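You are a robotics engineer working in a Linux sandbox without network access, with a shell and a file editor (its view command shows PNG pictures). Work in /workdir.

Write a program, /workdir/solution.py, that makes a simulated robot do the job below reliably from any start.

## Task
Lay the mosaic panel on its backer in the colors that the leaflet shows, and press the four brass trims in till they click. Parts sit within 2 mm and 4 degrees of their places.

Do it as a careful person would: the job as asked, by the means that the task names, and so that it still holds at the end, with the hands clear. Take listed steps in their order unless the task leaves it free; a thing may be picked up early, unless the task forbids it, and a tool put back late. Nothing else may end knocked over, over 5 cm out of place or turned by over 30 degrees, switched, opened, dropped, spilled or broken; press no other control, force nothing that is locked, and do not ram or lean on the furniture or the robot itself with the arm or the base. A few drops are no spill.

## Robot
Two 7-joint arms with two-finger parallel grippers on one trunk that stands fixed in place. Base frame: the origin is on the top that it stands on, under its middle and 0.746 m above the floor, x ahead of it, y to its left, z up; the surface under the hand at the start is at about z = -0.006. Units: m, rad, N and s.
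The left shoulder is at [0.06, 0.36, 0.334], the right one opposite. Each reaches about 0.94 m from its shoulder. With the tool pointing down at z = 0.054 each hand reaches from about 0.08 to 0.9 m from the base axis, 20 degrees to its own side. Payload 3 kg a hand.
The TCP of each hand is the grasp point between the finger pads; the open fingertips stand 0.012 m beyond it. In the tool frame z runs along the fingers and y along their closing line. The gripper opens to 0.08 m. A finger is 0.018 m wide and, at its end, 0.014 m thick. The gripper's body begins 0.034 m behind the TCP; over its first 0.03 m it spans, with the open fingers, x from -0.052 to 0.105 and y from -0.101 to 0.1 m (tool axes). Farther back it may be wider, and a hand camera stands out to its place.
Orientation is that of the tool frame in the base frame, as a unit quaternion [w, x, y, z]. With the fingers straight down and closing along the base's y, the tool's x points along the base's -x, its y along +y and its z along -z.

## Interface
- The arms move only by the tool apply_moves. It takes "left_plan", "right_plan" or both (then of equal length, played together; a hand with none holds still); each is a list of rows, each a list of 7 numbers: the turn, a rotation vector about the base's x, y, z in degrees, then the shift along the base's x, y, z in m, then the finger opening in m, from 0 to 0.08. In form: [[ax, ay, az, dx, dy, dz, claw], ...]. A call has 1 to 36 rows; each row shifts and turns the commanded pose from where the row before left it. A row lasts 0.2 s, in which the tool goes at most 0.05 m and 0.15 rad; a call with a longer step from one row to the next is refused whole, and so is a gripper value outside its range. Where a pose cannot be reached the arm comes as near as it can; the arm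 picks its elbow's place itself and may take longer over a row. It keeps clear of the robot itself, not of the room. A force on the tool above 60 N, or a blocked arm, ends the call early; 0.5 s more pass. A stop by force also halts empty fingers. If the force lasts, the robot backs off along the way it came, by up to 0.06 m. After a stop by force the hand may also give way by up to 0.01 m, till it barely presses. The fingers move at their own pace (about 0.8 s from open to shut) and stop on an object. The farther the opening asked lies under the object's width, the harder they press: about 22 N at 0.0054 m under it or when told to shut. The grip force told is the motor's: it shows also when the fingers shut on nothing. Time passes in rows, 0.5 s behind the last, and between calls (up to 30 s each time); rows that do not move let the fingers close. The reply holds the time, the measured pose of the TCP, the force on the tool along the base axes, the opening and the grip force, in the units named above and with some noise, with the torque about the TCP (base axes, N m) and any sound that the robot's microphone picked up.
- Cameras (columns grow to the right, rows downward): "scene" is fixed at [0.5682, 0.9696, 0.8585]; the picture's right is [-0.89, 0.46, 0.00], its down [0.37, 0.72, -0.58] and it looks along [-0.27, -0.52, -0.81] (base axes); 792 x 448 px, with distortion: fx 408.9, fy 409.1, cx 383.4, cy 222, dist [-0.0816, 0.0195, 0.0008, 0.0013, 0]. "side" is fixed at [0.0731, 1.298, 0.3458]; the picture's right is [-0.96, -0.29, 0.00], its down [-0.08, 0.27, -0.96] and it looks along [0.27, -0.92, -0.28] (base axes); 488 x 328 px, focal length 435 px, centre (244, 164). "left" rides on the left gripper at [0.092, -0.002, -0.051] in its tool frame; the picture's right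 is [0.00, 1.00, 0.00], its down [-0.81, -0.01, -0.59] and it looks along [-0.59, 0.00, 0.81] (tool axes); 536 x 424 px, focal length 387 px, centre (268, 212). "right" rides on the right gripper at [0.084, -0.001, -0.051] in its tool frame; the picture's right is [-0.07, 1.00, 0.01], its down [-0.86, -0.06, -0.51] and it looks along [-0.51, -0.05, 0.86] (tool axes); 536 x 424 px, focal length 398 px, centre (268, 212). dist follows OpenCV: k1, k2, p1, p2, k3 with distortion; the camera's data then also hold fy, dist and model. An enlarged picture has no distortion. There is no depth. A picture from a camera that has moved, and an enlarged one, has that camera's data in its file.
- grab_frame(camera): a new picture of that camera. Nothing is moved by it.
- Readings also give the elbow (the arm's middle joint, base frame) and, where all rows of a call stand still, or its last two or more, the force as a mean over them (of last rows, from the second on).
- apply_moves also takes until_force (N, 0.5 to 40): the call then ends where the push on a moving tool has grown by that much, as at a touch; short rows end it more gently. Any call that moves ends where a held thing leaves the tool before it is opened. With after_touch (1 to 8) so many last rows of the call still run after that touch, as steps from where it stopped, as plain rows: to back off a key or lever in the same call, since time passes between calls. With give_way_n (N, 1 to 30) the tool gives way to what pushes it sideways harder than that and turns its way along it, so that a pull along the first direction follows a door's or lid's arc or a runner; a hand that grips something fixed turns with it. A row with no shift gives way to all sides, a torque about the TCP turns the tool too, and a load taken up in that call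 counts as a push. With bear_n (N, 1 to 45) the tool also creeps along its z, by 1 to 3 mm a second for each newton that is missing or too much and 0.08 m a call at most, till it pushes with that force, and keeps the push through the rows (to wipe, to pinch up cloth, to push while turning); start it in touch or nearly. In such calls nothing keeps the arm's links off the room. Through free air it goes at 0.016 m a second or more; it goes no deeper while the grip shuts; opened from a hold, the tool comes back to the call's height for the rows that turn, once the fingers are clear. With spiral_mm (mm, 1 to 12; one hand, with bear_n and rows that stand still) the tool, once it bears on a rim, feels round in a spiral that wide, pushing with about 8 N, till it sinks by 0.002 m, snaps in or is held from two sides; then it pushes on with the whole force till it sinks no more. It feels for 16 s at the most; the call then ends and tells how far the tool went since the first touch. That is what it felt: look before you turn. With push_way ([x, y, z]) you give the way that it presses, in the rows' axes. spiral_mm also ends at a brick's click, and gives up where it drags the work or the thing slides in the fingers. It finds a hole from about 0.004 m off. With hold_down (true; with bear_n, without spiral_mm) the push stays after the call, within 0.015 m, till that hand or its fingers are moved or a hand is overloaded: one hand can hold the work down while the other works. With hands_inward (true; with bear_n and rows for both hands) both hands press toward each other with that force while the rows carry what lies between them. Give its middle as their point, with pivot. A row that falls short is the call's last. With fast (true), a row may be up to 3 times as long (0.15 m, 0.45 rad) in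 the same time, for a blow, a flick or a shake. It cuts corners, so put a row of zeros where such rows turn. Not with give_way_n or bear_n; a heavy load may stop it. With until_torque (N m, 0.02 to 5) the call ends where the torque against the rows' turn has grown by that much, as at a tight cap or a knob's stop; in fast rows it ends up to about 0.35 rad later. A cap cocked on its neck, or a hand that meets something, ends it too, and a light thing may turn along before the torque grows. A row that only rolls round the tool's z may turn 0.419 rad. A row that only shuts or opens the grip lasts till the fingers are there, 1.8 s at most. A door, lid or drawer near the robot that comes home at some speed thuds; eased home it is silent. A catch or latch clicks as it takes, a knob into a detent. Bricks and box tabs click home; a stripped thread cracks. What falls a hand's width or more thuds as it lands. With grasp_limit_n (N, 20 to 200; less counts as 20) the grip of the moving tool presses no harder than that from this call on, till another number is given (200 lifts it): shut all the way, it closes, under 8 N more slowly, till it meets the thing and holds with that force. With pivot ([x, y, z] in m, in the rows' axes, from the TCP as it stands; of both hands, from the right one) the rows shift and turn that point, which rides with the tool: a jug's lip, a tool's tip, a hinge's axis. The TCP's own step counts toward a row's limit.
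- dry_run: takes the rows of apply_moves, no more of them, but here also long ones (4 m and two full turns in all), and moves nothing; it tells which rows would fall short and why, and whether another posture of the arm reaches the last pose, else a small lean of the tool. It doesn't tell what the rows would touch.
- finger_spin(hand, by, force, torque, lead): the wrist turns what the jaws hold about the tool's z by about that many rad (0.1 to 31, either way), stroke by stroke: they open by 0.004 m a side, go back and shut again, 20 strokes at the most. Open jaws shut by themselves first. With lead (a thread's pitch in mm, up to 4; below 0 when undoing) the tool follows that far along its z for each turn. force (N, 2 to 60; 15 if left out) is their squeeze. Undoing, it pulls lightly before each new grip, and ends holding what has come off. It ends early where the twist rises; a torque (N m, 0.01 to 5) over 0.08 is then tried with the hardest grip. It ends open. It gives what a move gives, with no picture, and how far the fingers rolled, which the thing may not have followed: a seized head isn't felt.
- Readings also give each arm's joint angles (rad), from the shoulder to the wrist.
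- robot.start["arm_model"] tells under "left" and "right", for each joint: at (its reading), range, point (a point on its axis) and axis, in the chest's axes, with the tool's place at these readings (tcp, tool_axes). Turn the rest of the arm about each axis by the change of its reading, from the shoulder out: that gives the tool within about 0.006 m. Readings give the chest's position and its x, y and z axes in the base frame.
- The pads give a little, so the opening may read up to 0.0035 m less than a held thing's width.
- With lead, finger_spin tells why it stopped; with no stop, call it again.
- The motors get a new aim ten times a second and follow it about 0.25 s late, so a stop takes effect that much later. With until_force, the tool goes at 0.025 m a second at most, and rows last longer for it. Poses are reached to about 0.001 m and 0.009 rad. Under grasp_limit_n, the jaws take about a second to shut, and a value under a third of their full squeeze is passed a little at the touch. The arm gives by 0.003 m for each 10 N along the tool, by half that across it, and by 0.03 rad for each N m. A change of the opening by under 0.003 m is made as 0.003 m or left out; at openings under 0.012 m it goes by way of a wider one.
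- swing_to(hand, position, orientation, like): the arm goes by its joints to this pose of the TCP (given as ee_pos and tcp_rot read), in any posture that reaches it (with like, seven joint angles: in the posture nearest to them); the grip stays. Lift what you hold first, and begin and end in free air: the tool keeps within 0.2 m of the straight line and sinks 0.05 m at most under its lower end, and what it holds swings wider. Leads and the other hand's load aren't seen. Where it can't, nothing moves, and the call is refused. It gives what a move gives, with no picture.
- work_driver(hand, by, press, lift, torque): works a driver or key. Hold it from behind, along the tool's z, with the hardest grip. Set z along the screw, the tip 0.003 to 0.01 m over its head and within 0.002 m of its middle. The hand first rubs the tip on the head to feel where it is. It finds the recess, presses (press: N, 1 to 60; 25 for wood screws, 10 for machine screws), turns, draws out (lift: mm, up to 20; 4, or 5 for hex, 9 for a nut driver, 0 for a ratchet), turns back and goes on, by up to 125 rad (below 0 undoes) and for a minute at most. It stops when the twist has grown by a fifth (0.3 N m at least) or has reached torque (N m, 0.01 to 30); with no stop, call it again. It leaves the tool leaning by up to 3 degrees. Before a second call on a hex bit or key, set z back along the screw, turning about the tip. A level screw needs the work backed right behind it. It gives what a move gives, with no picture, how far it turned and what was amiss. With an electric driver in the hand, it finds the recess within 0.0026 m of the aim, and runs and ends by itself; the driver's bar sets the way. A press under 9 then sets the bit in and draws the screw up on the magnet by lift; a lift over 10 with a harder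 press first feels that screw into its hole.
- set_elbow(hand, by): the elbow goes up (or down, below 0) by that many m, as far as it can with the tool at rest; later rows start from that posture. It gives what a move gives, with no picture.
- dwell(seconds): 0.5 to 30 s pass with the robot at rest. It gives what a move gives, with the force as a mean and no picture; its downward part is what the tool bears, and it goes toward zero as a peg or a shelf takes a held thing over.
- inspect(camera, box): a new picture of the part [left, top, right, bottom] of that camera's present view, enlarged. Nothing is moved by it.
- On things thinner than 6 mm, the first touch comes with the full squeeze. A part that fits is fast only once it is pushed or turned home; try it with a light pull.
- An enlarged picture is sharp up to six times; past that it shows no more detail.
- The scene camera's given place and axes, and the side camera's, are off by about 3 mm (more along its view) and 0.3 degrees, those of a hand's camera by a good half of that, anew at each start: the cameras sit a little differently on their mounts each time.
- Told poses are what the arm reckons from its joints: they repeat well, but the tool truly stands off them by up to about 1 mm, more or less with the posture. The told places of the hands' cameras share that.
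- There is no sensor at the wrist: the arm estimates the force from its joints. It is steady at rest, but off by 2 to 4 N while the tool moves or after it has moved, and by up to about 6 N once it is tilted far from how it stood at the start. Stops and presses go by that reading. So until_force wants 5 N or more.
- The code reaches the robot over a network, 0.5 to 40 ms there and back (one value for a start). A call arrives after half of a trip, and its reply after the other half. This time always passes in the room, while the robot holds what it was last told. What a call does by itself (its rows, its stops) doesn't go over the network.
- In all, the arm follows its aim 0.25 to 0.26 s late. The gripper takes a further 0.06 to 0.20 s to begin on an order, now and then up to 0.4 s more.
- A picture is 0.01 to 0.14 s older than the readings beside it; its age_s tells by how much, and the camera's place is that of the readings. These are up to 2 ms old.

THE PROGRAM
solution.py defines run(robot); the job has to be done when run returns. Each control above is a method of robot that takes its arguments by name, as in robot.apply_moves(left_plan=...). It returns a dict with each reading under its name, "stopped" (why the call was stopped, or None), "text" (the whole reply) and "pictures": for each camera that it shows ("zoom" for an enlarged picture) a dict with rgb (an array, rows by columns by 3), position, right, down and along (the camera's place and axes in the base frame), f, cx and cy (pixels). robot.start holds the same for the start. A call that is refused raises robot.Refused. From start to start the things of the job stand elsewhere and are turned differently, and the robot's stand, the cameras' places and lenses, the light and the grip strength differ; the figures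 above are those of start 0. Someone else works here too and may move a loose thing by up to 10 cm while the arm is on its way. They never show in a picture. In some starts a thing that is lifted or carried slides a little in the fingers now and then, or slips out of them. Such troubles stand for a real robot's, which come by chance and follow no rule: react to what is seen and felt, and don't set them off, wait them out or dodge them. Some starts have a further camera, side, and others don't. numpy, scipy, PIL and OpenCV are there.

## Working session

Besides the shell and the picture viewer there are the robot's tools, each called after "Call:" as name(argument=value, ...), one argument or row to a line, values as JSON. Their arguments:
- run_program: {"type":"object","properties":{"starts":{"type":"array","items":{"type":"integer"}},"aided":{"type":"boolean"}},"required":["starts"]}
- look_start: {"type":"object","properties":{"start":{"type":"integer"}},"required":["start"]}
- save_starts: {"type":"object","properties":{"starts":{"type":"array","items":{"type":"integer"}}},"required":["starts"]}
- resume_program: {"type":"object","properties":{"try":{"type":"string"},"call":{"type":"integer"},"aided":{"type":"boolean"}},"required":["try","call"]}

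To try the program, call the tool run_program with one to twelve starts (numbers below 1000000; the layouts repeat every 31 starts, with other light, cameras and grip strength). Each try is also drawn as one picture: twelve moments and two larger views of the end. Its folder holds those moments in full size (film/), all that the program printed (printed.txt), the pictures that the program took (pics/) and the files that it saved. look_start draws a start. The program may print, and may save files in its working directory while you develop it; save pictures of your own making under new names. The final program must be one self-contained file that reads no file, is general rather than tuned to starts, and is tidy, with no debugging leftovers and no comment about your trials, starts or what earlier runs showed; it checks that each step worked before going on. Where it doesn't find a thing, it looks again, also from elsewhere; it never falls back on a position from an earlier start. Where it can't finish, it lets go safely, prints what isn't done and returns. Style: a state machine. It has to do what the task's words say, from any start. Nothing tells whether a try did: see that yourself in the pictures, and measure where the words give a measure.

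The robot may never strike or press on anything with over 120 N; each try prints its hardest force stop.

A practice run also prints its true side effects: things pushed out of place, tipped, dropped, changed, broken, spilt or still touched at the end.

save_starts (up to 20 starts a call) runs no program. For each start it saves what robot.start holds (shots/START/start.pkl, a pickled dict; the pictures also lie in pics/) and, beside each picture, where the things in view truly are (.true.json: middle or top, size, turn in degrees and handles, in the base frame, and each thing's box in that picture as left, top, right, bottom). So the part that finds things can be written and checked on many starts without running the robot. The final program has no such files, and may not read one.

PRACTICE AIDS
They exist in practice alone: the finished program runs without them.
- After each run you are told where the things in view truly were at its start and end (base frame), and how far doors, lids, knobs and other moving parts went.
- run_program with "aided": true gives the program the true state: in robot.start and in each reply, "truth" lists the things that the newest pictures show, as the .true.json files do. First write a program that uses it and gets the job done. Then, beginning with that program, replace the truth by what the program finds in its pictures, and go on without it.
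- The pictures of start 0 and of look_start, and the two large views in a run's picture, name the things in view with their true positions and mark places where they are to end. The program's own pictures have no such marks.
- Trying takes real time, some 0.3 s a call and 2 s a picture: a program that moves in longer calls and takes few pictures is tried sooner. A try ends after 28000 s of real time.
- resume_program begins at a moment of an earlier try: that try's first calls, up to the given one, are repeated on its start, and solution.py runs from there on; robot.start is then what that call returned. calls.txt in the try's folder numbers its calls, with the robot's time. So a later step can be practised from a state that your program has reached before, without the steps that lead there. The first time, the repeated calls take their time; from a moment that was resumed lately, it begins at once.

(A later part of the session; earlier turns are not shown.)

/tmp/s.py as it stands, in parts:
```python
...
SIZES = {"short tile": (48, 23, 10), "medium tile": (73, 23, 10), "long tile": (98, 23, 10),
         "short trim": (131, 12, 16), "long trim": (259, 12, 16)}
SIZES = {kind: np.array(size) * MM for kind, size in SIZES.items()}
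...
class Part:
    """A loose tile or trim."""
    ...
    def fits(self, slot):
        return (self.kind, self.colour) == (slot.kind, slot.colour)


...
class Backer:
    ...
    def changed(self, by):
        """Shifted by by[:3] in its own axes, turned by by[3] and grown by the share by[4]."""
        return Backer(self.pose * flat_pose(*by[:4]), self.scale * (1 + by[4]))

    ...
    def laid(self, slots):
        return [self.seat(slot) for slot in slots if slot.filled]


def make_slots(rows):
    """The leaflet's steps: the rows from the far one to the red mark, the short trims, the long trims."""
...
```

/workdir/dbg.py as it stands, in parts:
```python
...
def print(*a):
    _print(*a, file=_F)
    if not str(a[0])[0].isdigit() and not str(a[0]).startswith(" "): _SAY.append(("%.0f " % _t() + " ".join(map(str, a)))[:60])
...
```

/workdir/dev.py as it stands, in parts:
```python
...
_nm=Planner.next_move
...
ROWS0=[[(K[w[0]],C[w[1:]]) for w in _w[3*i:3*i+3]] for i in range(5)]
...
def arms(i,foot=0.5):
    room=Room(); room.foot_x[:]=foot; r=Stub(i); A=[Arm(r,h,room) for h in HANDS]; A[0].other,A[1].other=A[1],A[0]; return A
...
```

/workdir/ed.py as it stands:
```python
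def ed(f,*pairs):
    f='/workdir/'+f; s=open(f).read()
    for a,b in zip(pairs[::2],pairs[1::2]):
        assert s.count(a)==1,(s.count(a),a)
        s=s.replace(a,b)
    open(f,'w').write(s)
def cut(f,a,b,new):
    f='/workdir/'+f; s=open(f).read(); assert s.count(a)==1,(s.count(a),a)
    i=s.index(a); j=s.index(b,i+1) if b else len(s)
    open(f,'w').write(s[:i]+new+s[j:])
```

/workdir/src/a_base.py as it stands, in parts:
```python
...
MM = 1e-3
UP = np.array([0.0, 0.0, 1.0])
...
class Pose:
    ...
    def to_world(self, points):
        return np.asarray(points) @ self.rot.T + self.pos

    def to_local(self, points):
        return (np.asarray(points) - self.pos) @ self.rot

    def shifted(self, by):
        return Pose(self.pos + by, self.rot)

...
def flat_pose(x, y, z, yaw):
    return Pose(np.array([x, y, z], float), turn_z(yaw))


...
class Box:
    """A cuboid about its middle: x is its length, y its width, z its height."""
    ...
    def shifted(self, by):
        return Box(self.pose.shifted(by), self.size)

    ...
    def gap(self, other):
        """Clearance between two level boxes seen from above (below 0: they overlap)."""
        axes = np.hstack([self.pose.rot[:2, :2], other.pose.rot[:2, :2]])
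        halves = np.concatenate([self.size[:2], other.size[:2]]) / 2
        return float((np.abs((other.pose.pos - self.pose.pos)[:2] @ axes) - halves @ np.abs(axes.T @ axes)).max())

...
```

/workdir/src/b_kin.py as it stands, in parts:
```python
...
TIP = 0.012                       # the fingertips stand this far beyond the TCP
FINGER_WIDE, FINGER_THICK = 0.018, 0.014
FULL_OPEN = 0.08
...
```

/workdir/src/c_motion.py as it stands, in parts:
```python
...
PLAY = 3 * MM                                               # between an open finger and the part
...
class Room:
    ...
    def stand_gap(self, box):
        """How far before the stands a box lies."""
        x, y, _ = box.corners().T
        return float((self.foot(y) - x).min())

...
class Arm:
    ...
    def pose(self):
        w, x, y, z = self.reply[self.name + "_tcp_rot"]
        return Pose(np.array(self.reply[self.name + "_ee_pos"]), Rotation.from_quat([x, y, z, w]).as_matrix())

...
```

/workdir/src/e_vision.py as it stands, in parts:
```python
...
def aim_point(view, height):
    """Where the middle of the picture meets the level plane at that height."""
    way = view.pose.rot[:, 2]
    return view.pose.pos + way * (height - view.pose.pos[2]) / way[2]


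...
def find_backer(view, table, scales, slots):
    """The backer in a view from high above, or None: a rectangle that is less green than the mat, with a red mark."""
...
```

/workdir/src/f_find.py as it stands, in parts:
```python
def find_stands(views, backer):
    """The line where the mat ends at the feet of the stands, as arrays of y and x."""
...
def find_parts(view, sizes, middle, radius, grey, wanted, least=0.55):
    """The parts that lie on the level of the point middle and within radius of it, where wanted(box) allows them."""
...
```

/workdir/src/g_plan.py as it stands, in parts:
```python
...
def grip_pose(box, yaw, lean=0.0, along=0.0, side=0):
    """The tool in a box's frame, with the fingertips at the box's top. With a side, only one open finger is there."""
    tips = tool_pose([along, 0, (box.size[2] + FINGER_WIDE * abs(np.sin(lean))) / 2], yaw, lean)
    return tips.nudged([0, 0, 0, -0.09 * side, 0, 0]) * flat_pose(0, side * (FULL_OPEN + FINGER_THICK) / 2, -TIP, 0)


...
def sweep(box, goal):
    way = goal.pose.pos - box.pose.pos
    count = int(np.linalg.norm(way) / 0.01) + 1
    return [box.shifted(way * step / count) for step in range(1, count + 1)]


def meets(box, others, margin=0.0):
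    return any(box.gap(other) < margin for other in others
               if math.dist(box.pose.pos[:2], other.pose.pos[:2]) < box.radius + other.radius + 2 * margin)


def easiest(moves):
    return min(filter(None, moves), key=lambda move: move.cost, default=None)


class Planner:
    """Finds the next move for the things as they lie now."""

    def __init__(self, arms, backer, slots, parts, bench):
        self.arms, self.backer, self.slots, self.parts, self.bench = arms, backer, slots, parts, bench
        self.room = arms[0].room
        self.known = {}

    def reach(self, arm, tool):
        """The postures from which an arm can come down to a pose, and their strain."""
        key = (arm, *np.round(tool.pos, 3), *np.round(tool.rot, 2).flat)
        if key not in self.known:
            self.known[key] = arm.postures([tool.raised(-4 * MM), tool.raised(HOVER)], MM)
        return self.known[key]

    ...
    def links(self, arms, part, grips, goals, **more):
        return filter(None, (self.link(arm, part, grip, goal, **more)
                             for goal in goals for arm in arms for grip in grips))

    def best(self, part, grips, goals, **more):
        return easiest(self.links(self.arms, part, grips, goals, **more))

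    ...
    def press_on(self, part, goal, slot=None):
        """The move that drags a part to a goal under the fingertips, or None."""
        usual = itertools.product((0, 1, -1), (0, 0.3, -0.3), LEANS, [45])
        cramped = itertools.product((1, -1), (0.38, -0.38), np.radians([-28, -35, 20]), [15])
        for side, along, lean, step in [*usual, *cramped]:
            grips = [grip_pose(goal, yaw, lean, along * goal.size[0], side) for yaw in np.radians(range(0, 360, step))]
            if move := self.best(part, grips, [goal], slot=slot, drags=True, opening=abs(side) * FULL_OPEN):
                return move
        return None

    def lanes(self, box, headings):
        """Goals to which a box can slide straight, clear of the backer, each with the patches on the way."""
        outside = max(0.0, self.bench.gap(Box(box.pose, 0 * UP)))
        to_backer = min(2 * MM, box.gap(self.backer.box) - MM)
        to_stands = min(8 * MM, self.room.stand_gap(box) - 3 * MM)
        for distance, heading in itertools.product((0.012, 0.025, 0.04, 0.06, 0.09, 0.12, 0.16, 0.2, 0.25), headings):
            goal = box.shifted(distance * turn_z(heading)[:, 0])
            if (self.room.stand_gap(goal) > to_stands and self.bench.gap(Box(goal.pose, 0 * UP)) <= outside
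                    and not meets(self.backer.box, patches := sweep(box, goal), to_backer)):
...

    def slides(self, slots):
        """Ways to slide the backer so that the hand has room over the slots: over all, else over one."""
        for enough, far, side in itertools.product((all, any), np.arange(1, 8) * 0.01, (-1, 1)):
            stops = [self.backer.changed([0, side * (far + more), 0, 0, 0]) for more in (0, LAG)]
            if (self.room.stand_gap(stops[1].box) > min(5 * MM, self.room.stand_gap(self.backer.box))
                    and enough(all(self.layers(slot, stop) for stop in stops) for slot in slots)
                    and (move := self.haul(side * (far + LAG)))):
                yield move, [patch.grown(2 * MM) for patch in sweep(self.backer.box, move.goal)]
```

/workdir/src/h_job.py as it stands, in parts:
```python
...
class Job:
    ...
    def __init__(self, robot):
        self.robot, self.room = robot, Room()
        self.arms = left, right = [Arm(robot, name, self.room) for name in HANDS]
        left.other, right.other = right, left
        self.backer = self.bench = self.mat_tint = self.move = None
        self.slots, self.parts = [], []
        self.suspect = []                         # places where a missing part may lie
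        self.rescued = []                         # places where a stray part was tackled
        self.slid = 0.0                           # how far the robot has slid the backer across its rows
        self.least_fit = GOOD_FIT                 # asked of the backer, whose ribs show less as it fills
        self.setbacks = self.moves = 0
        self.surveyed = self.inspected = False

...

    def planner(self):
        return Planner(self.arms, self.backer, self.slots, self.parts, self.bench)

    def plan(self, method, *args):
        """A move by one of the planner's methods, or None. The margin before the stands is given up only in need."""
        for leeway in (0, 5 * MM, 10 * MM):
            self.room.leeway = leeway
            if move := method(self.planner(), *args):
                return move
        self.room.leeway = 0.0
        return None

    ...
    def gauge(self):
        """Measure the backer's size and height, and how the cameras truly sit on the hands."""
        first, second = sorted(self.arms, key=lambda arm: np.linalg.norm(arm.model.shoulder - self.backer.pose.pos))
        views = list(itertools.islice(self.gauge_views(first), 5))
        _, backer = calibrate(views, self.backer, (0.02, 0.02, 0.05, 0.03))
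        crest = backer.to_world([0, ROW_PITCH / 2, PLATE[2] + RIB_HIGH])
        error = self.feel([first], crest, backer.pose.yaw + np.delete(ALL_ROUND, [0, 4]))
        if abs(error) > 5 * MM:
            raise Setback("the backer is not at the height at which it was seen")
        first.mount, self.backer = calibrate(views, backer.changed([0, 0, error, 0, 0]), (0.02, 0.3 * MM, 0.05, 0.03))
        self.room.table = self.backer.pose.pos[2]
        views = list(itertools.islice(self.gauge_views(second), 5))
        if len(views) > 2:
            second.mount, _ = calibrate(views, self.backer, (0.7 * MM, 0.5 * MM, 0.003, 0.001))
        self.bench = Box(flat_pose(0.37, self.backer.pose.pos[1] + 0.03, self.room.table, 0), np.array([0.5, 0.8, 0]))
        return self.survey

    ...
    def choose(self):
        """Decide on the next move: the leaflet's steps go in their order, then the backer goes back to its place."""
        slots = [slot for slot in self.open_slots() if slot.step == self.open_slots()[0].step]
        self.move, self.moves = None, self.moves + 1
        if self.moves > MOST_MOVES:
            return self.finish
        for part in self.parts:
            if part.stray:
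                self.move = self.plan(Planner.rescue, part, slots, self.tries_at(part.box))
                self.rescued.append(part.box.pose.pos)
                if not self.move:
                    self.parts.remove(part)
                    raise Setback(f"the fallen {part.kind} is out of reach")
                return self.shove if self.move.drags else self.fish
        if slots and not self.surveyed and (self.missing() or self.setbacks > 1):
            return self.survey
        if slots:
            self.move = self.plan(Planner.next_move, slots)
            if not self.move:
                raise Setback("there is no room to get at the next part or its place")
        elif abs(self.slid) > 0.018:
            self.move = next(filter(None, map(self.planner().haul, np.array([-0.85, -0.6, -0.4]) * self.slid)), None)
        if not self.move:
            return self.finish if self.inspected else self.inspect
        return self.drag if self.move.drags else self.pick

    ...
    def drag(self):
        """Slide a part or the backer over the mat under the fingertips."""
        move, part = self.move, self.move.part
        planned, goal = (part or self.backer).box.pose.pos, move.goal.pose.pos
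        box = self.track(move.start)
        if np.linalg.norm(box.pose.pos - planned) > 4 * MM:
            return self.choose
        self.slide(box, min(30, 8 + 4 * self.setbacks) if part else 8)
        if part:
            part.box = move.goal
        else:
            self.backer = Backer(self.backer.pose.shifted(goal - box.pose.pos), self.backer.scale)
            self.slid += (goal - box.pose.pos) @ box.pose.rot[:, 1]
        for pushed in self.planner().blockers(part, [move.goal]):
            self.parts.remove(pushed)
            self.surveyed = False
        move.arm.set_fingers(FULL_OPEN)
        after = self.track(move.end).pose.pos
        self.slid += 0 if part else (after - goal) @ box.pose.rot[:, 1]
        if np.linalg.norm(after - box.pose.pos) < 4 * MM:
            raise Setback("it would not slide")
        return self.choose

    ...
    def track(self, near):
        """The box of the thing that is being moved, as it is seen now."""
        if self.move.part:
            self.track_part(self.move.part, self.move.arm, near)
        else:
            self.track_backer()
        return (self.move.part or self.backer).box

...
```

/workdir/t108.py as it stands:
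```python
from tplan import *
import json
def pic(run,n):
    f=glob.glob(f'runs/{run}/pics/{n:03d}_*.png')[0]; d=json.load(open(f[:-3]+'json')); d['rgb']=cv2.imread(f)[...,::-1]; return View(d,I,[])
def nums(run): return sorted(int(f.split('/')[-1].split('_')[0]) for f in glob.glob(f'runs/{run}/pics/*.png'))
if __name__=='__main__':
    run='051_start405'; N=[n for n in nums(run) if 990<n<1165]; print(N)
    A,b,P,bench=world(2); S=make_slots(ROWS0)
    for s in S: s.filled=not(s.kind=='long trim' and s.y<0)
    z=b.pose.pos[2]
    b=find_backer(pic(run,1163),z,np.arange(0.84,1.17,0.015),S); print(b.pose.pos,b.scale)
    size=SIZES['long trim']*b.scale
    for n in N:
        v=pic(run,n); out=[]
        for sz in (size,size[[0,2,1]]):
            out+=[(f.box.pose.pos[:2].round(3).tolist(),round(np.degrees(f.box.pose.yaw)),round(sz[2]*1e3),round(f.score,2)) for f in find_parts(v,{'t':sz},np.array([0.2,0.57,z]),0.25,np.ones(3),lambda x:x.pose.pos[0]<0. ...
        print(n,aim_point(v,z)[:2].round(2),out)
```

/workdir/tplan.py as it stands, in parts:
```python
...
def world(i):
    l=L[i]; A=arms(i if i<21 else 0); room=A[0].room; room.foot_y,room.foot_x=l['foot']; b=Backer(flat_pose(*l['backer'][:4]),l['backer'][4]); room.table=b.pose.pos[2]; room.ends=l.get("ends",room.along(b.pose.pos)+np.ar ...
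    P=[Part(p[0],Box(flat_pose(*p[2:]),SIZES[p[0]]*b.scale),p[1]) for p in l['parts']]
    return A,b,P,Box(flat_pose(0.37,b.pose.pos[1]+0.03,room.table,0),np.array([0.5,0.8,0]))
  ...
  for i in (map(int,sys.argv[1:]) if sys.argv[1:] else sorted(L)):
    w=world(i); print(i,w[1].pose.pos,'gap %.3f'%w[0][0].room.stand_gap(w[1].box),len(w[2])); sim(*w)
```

View /workdir/m2.png

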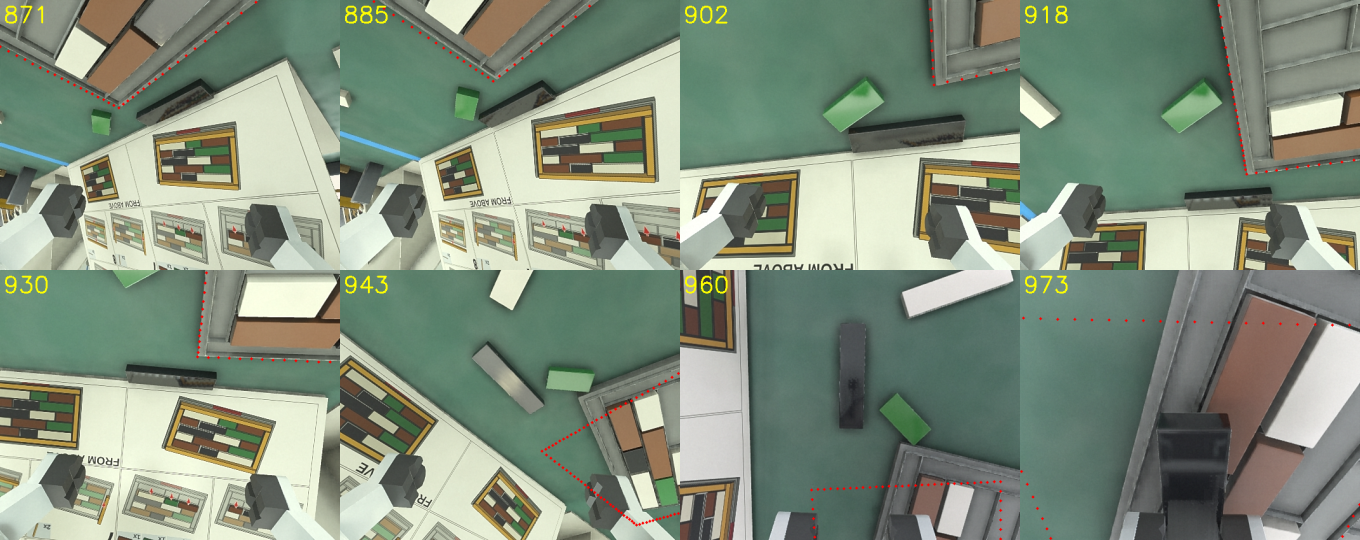

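```bash
cd /workdir && PYTHONPATH=. python - <<'E'
from ed import *
ed('src/g_plan.py','''    """Finds the next move for the things as they lie now."""

    def __init__(self, arms, backer, slots, parts, bench):
        self.arms, self.backer, self.slots, self.parts, self.bench = arms, backer, slots, parts, bench
        self.room = arms[0].room
''','''    """Finds the next move for the things as they lie now. In a pinch, a finger may brush against the panel."""

    def __init__(self, arms, backer, slots, parts, bench, pinch=False):
        self.arms, self.backer, self.slots, self.parts, self.bench = arms, backer, slots, parts, bench
        self.room, self.pinch = arms[0].room, pinch
''','''        for side, along, lean, step in [*usual, *cramped]:
            grips = [grip_pose(goal, yaw, lean, along * goal.size[0], side) for yaw in np.radians(range(0, 360, step))]
            if move := self.best(part, grips, [goal], slot=slot, drags=True, opening=abs(side) * FULL_OPEN):
                return move
        return None
''','''        for side, along, lean, step in [*usual, *cramped]:
            grips = [grip_pose(goal, yaw, lean, along * goal.size[0], side) for yaw in np.radians(range(0, 360, step))]
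            moves = self.links(self.arms, part, grips, [goal], slot=slot, drags=True, opening=abs(side) * FULL_OPEN)
            if move := easiest(move for move in moves if self.pinch or not (side and self.brushes(move, side))):
                return move
        return None

    def brushes(self, drag, side):
        """Whether the idle finger of a drag with open fingers runs into parts that are laid."""
        tip = (drag.goal.pose * drag.grip).to_world([0, side * (FULL_OPEN + FINGER_THICK) / 2, TIP])
        finger = Box(flat_pose(*tip, self.backer.pose.yaw), np.full(3, FINGER_WIDE + 2 * PLAY))
        patches = [finger, *sweep(finger, finger.shifted(drag.part.box.pose.pos - drag.goal.pose.pos))]
        return any(meets(box, patches) for box in self.backer.laid(self.slots) if box.top > drag.goal.top + 5 * MM)
''','''    def slides(self, slots):''','''    def homeward(self, home):
        """The move that slides the backer most of the way back to the box where it lay first, or None."""
        way, least_gap = self.backer.pose.to_local(home.pose.pos)[1], min(5 * MM, self.room.stand_gap(home))
        moves = filter(None, map(self.haul, np.array([0.85, 0.6, 0.4]) * way)) if abs(way) > 0.018 else []
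        return next((move for move in moves if self.room.stand_gap(move.goal) > least_gap), None)

    def slides(self, slots):''')
ed('src/h_job.py','''        self.slid = 0.0                           # how far the robot has slid the backer across its rows
''','''        self.home = None                          # the backer's box as it lay first
''','''    def planner(self):
        return Planner(self.arms, self.backer, self.slots, self.parts, self.bench)
''','''    def planner(self, pinch=False):
        return Planner(self.arms, self.backer, self.slots, self.parts, self.bench, pinch)
''','''or None. The margin before the stands is given up only in need."""
        for leeway in (0, 5 * MM, 10 * MM):
            self.room.leeway = leeway
            if move := method(self.planner(), *args):''','''or None. Margins are given up only in need."""
        for leeway, pinch in ((0, False), (5 * MM, False), (10 * MM, False), (10 * MM, True)):
            self.room.leeway = leeway
            if move := method(self.planner(pinch), *args):''',
'''        self.room.table = self.backer.pose.pos[2]
''','''        self.room.table, self.home = self.backer.pose.pos[2], self.backer.box
''','''        elif abs(self.slid) > 0.018:
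            self.move = next(filter(None, map(self.planner().haul, np.array([-0.85, -0.6, -0.4]) * self.slid)), None)
''','''        else:
            self.move = self.planner().homeward(self.home)
''','''            self.slid += (goal - box.pose.pos) @ box.pose.rot[:, 1]
''','','''        after = self.track(move.end).pose.pos
        self.slid += 0 if part else (after - goal) @ box.pose.rot[:, 1]
        if np.linalg.norm(after - box.pose.pos) < 4 * MM:''','''        if np.linalg.norm(self.track(move.end).pose.pos - box.pose.pos) < 4 * MM:''')
E
grep -n "slid\b" src/*.py; awk 'length>120' src/*.py
cat > t116.py <<'E'
from tplan import *
import dev
# a tile fallen between the backer and the stand
def trial(i,rng):
    A,b,P,bench=world(i); S=make_slots(ROWS0); room=A[0].room; z=room.table; home=b.box
    b=b.changed([0,-0.035,0,0,0]); n=rng.integers(3,14)
    for s in S[:n]: s.filled=True; P.remove(next(p for p in P if p.fits(s)))
    me=next(p for p in P if p.fits(S[n])); P=[p for p in P if p is not me and not p.fits(S[n]) and p.box.gap(b.box)>0]
    for _ in range(3000):
        box=Box(b.pose*flat_pose(rng.uniform(-.17,.17),rng.uniform(.09,.16),me.box.size[2]/2,rng.normal(0,.15)),me.box.size)
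        if room.stand_gap(box)>-0.002 and not meets(box,[b.box]+[p.box for p in P],0.001): break
    else: return
    out=[]
    for levels in (((0,1),(5,1),(10,1)),((0,0),(5,0),(10,0),(10,1))):
        Q=[replace(p) for p in P]+[replace(me,box=box)]; c=b; hist=[]; t=time.time()
        for k in range(10):
            for lw,pinch in levels:
                room.leeway=lw*MM; pl=Planner(A,c,S,Q,bench,pinch)
                if m:=dev._nm(pl,[S[n]]): break
            if not m: hist.append('STUCK'); break
            if m.slot: hist.append('!'); break
            br=m.opening and pl.brushes(m,1 if (m.grip.to_world([0,.047,TIP])-m.grip.to_world([0,-.047,TIP]))[2]>0 else -1)
            hist.append(('h' if not m.part else 'd' if m.drags else 'c')+(str(lw) if lw else '')+('BRUSH' if br else ''))
            if m.part: m.part.box=m.goal
            else: c=Backer(c.pose.shifted(m.goal.pose.pos-c.box.pose.pos),c.scale)
        out.append(' '.join(hist)+' %.0fs'%(time.time()-t))
        if 'BRUSH' not in out[0]: break
    print(i,n,me.kind[:5],'gap %.3f'%room.stand_gap(box),' => '.join(out),flush=True)
for i in sorted(L)[int(sys.argv[1])::2]:
    rng=np.random.default_rng(i)
    for n in range(2): trial(i,rng)
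E
(timeout 560 python t116.py 0 > o1.txt 2>&1 &  timeout 560 python t116.py 1 > o2.txt 2>&1; wait); cat o1.txt o2.txt
```

```text
src/e_vision.py:229:    """The best fit of the backer in a view of the whole, after it may have slid or turned a little."""
src/e_vision.py:278:    """A part in the fingers, where it may have slid down, and its score. Its place is a mean of sight and grip."""
0 12 mediu gap 0.002 c ! 1s
0 10 mediu gap 0.018 c ! 1s
2 12 mediu gap 0.025 c ! 0s
2 5 short gap 0.002 c ! 1s
4 10 mediu gap 0.038 c ! 1s
4 13 short gap 0.003 c ! 1s
6 7 mediu gap 0.010 c ! 1s
6 8 long  gap 0.028 c d c d ! 50s
8 10 mediu gap 0.016 d c d ! 6s
8 6 short gap 0.009 c ! 1s
10 11 short gap 0.011 c ! 1s
10 13 short gap 0.018 c ! 1s
12 9 long  gap 0.010 c d ! 1s
12 5 short gap 0.017 d c ! 2s
14 4 long  gap 0.012 d c c d ! 13s
14 12 mediu gap 0.014 d d ! 7s
16 8 long  gap -0.001 d c d ! 14s
16 9 long  gap 0.000 d c d ! 13s
18 12 mediu gap -0.001 d c d ! 16s
18 7 mediu gap 0.018 d c d ! 11s
20 12 mediu gap -0.000 c ! 1s
20 6 short gap 0.032 c ! 1s
22 11 short gap 0.037 c ! 1s
22 7 mediu gap 0.003 c ! 1s
24 7 mediu gap 0.018 d d ! 17s
24 6 short gap 0.016 c ! 1s
26 12 mediu gap 0.054 c d ! 4s
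26 8 long  gap 0.048 d ! 1s
28 10 mediu gap 0.022 c ! 1s
28 12 mediu gap 0.024 c d ! 3s
30 4 long  gap -0.001 d c d d ! 16s
30 5 short gap 0.013 c ! 3s
1 8 long  gap 0.018 d c d ! 24s
1 8 long  gap 0.015 d c d ! 16s
3 11 short gap 0.020 c ! 0s
3 3 mediu gap 0.004 d c d ! 6s
5 10 mediu gap 0.018 c ! 1s
5 11 short gap 0.044 c ! 1s
7 13 short gap 0.024 c ! 1s
7 9 long  gap 0.003 d c d ! 10s
9 7 mediu gap 0.008 d c ! 6s
9 12 mediu gap 0.008 d c ! 4s
11 4 long  gap 0.033 d c c d d ! 89s
11 4 long  gap 0.013 d d d ! 11s
13 12 mediu gap 0.030 c ! 1s
13 12 mediu gap 0.019 c ! 1s
15 13 short gap 0.021 c ! 1s
15 10 mediu gap 0.001 c ! 1s
17 11 short gap 0.023 c ! 1s
17 12 mediu gap 0.020 c ! 1s
19 9 long  gap 0.024 d d ! 10s
19 7 mediu gap 0.022 d d ! 7s
21 6 short gap 0.006 c ! 1s
21 11 short gap 0.009 c ! 1s
23 3 mediu gap 0.011 c ! 1s
23 10 mediu gap 0.013 c ! 1s
25 8 long  gap 0.021 d c d ! 6s
25 4 long  gap 0.015 d c d ! 10s
27 3 mediu gap 0.047 c ! 2s
27 10 mediu gap 0.006 c ! 1s
29 13 short gap 0.002 c ! 1s
29 3 mediu gap 0.013 d d ! 8s
```

```bash
cd /workdir && cat > t117.py <<'E'
from t108 import *
import dev
run='056_start643'; z=-0.0087
C=[l.split() for l in open(f'runs/{run}/calls.txt')]; G=[float(c[1]) for c in C if c[3]=='grab_frame']; N=[n for n in nums(run) if n]
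at=lambda t: pic(run,N[int(np.abs(np.array(G)-t).argmin())])
A,_,_,bench=world(23); room=A[0].room; room.table=z; bench=bench.shifted((z-bench.pose.pos[2])*UP)
b0=find_backer(pic(run,N[0]),0.0,np.arange(0.84,1.17,0.015),[]); room.foot_y,room.foot_x=find_stands([pic(run,n) for n in N[1:6]],b0)
b=Backer(flat_pose(0.321,0.001,z,np.radians(-89)),0.959); S=make_slots(ROWS0)
for s in S[:8]: s.filled=True
def see(t,kind):
    v=at(t); return find_parts(v,{kind:SIZES[kind]*b.scale},aim_point(v,z),0.12,np.full(3,110.),lambda x:x.gap(b.box)>0,0.4)[0].box
tile,green=see(930,'long tile'),see(918,'short tile'); print(tile.pose.pos,np.degrees(tile.pose.yaw),'->',see(943,'long tile').pose.pos,room.stand_gap(tile))
for pinch in (1,0):
    Q=[Part('long tile',tile,'black'),Part('short tile',green,'green')]
    for k in range(8):
        for lw in (0,5,10):
            room.leeway=lw*MM; pl=Planner(A,b,S,Q,bench,pinch)
            if m:=dev._nm(pl,[S[8]]): break
        if not m or m.slot: print(pinch,'end',m and m.slot); break
        side=1 if (m.grip.to_world([0,.047,TIP])-m.grip.to_world([0,-.047,TIP]))[2]>0 else -1
        print(pinch,lw,m.part.kind,m.drags,m.goal.pose.pos[:2].round(3),m.opening,'idle',(m.goal.pose*m.grip).to_world([0,side*.047,TIP]).round(3),m.opening and pl.brushes(m,side)); m.part.box=m.goal
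print([grip_pose(tile,0,0,0,s).to_world([0,s*.047,TIP]).round(4) for s in (1,-1)])
E
timeout 550 python t117.py
```

```text
[ 0.4511 -0.1548 -0.0039] 87.1634567395005 -> [ 0.3673 -0.2336 -0.0039] -0.00708879577849586
1 0 long tile True [ 0.362 -0.235] 0.0 idle [ 0.358 -0.31   0.004] 0.0
1 end black long tile of step 4
0 0 long tile True [ 0.362 -0.235] 0.0 idle [ 0.358 -0.31   0.004] 0.0
0 end black long tile of step 4
[array([ 0.    , -0.0936,  0.0132]), array([0.    , 0.0936, 0.0132])]
```

```bash
cd /workdir && sed -i 's/^for pinch in (1,0):/fx=room.foot_x.copy()\nfor dx,pinch in itertools.product((-3,-6,-9),(1,0)):\n    room.foot_x=fx+dx*MM; print("dx",dx,end=" ")/' t117.py && timeout 550 python t117.py
```

```text
[ 0.4511 -0.1548 -0.0039] 87.1634567395005 -> [ 0.3673 -0.2336 -0.0039] -0.00708879577849586
dx -3 1 0 long tile True [ 0.362 -0.235] 0.08 idle [ 0.354 -0.357  0.012] False
1 end black long tile of step 4
dx -3 0 0 long tile True [ 0.362 -0.235] 0.08 idle [ 0.354 -0.357  0.012] False
0 end black long tile of step 4
dx -6 1 0 long tile True [ 0.362 -0.235] 0.08 idle [ 0.341 -0.109  0.012] True
1 end black long tile of step 4
dx -6 0 0 long tile True [ 0.362 -0.235] 0.08 idle [ 0.338 -0.18   0.012] False
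0 end black long tile of step 4
dx -9 1 0 long tile True [ 0.362 -0.235] 0.08 idle [ 0.338 -0.18   0.012] False
1 end black long tile of step 4
dx -9 0 0 long tile True [ 0.362 -0.235] 0.08 idle [ 0.338 -0.18   0.012] False
0 end black long tile of step 4
[array([ 0.    , -0.0936,  0.0132]), array([0.    , 0.0936, 0.0132])]
```

```bash
cd /workdir && cat src/*.py > solution.py && cp solution.py clean_057.py && awk 'length>120' solution.py; cat > t118.py <<'E'
from tplan import *
R=[]
for i in sorted(L):
    A,b,P,bench=world(i); S=make_slots(ROWS0); home=b.box
    for s in S: s.filled=True
    out=[]
    for by in ([0,-0.06,0,0.0,0],[0,-0.06,0,0.05,0],[0.02,-0.08,0,-0.3,0]):
        c=b.changed(by)
        for k in range(9):
            m=Planner(A,c,S,[],bench).homeward(home)
            if not m: break
            c=Backer(c.pose.shifted((m.goal.pose.pos-c.box.pose.pos)*0.9),c.scale)
        out.append('%d/%.0f'%(k,np.linalg.norm(c.pose.pos-b.pose.pos)/MM))
    R.append('%d: '%i+' '.join(out))
print(' | '.join(R))
E
python t118.py
```

```text
0: 1/14 1/14 2/48 | 1: 1/14 1/14 1/46 | 2: 1/14 1/14 1/54 | 3: 1/14 1/14 2/48 | 4: 1/14 1/14 1/46 | 5: 1/14 1/14 1/46 | 6: 1/14 1/14 1/46 | 7: 1/14 1/14 2/48 | 8: 1/14 1/14 1/46 | 9: 1/14 1/14 1/46 | 10: 1/14 1/14 1/46 | 11: 1/14 1/14 1/46 | 12: 1/14 1/14 1/46 | 13: 1/14 1/14 1/46 | 14: 1/14 1/14 1/46 | 15: 1/14 1/14 2/48 | 16: 1/14 1/14 1/46 | 17: 1/14 1/14 1/46 | 18: 1/14 1/14 2/45 | 19: 1/14 1/14 2/48 | 20: 1/14 1/14 1/46 | 21: 1/14 1/14 1/46 | 22: 1/14 1/14 1/46 | 23: 1/14 1/14 2/45 | 24: 1/14 1/14 1/46 | 25: 1/14 1/14 2/45 | 26: 1/14 1/14 1/46 | 27: 1/14 1/14 1/46 | 28: 1/14 1/14 1/46 | 29: 1/14 1/14 1/46 | 30: 1/14 1/14 2/45
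```

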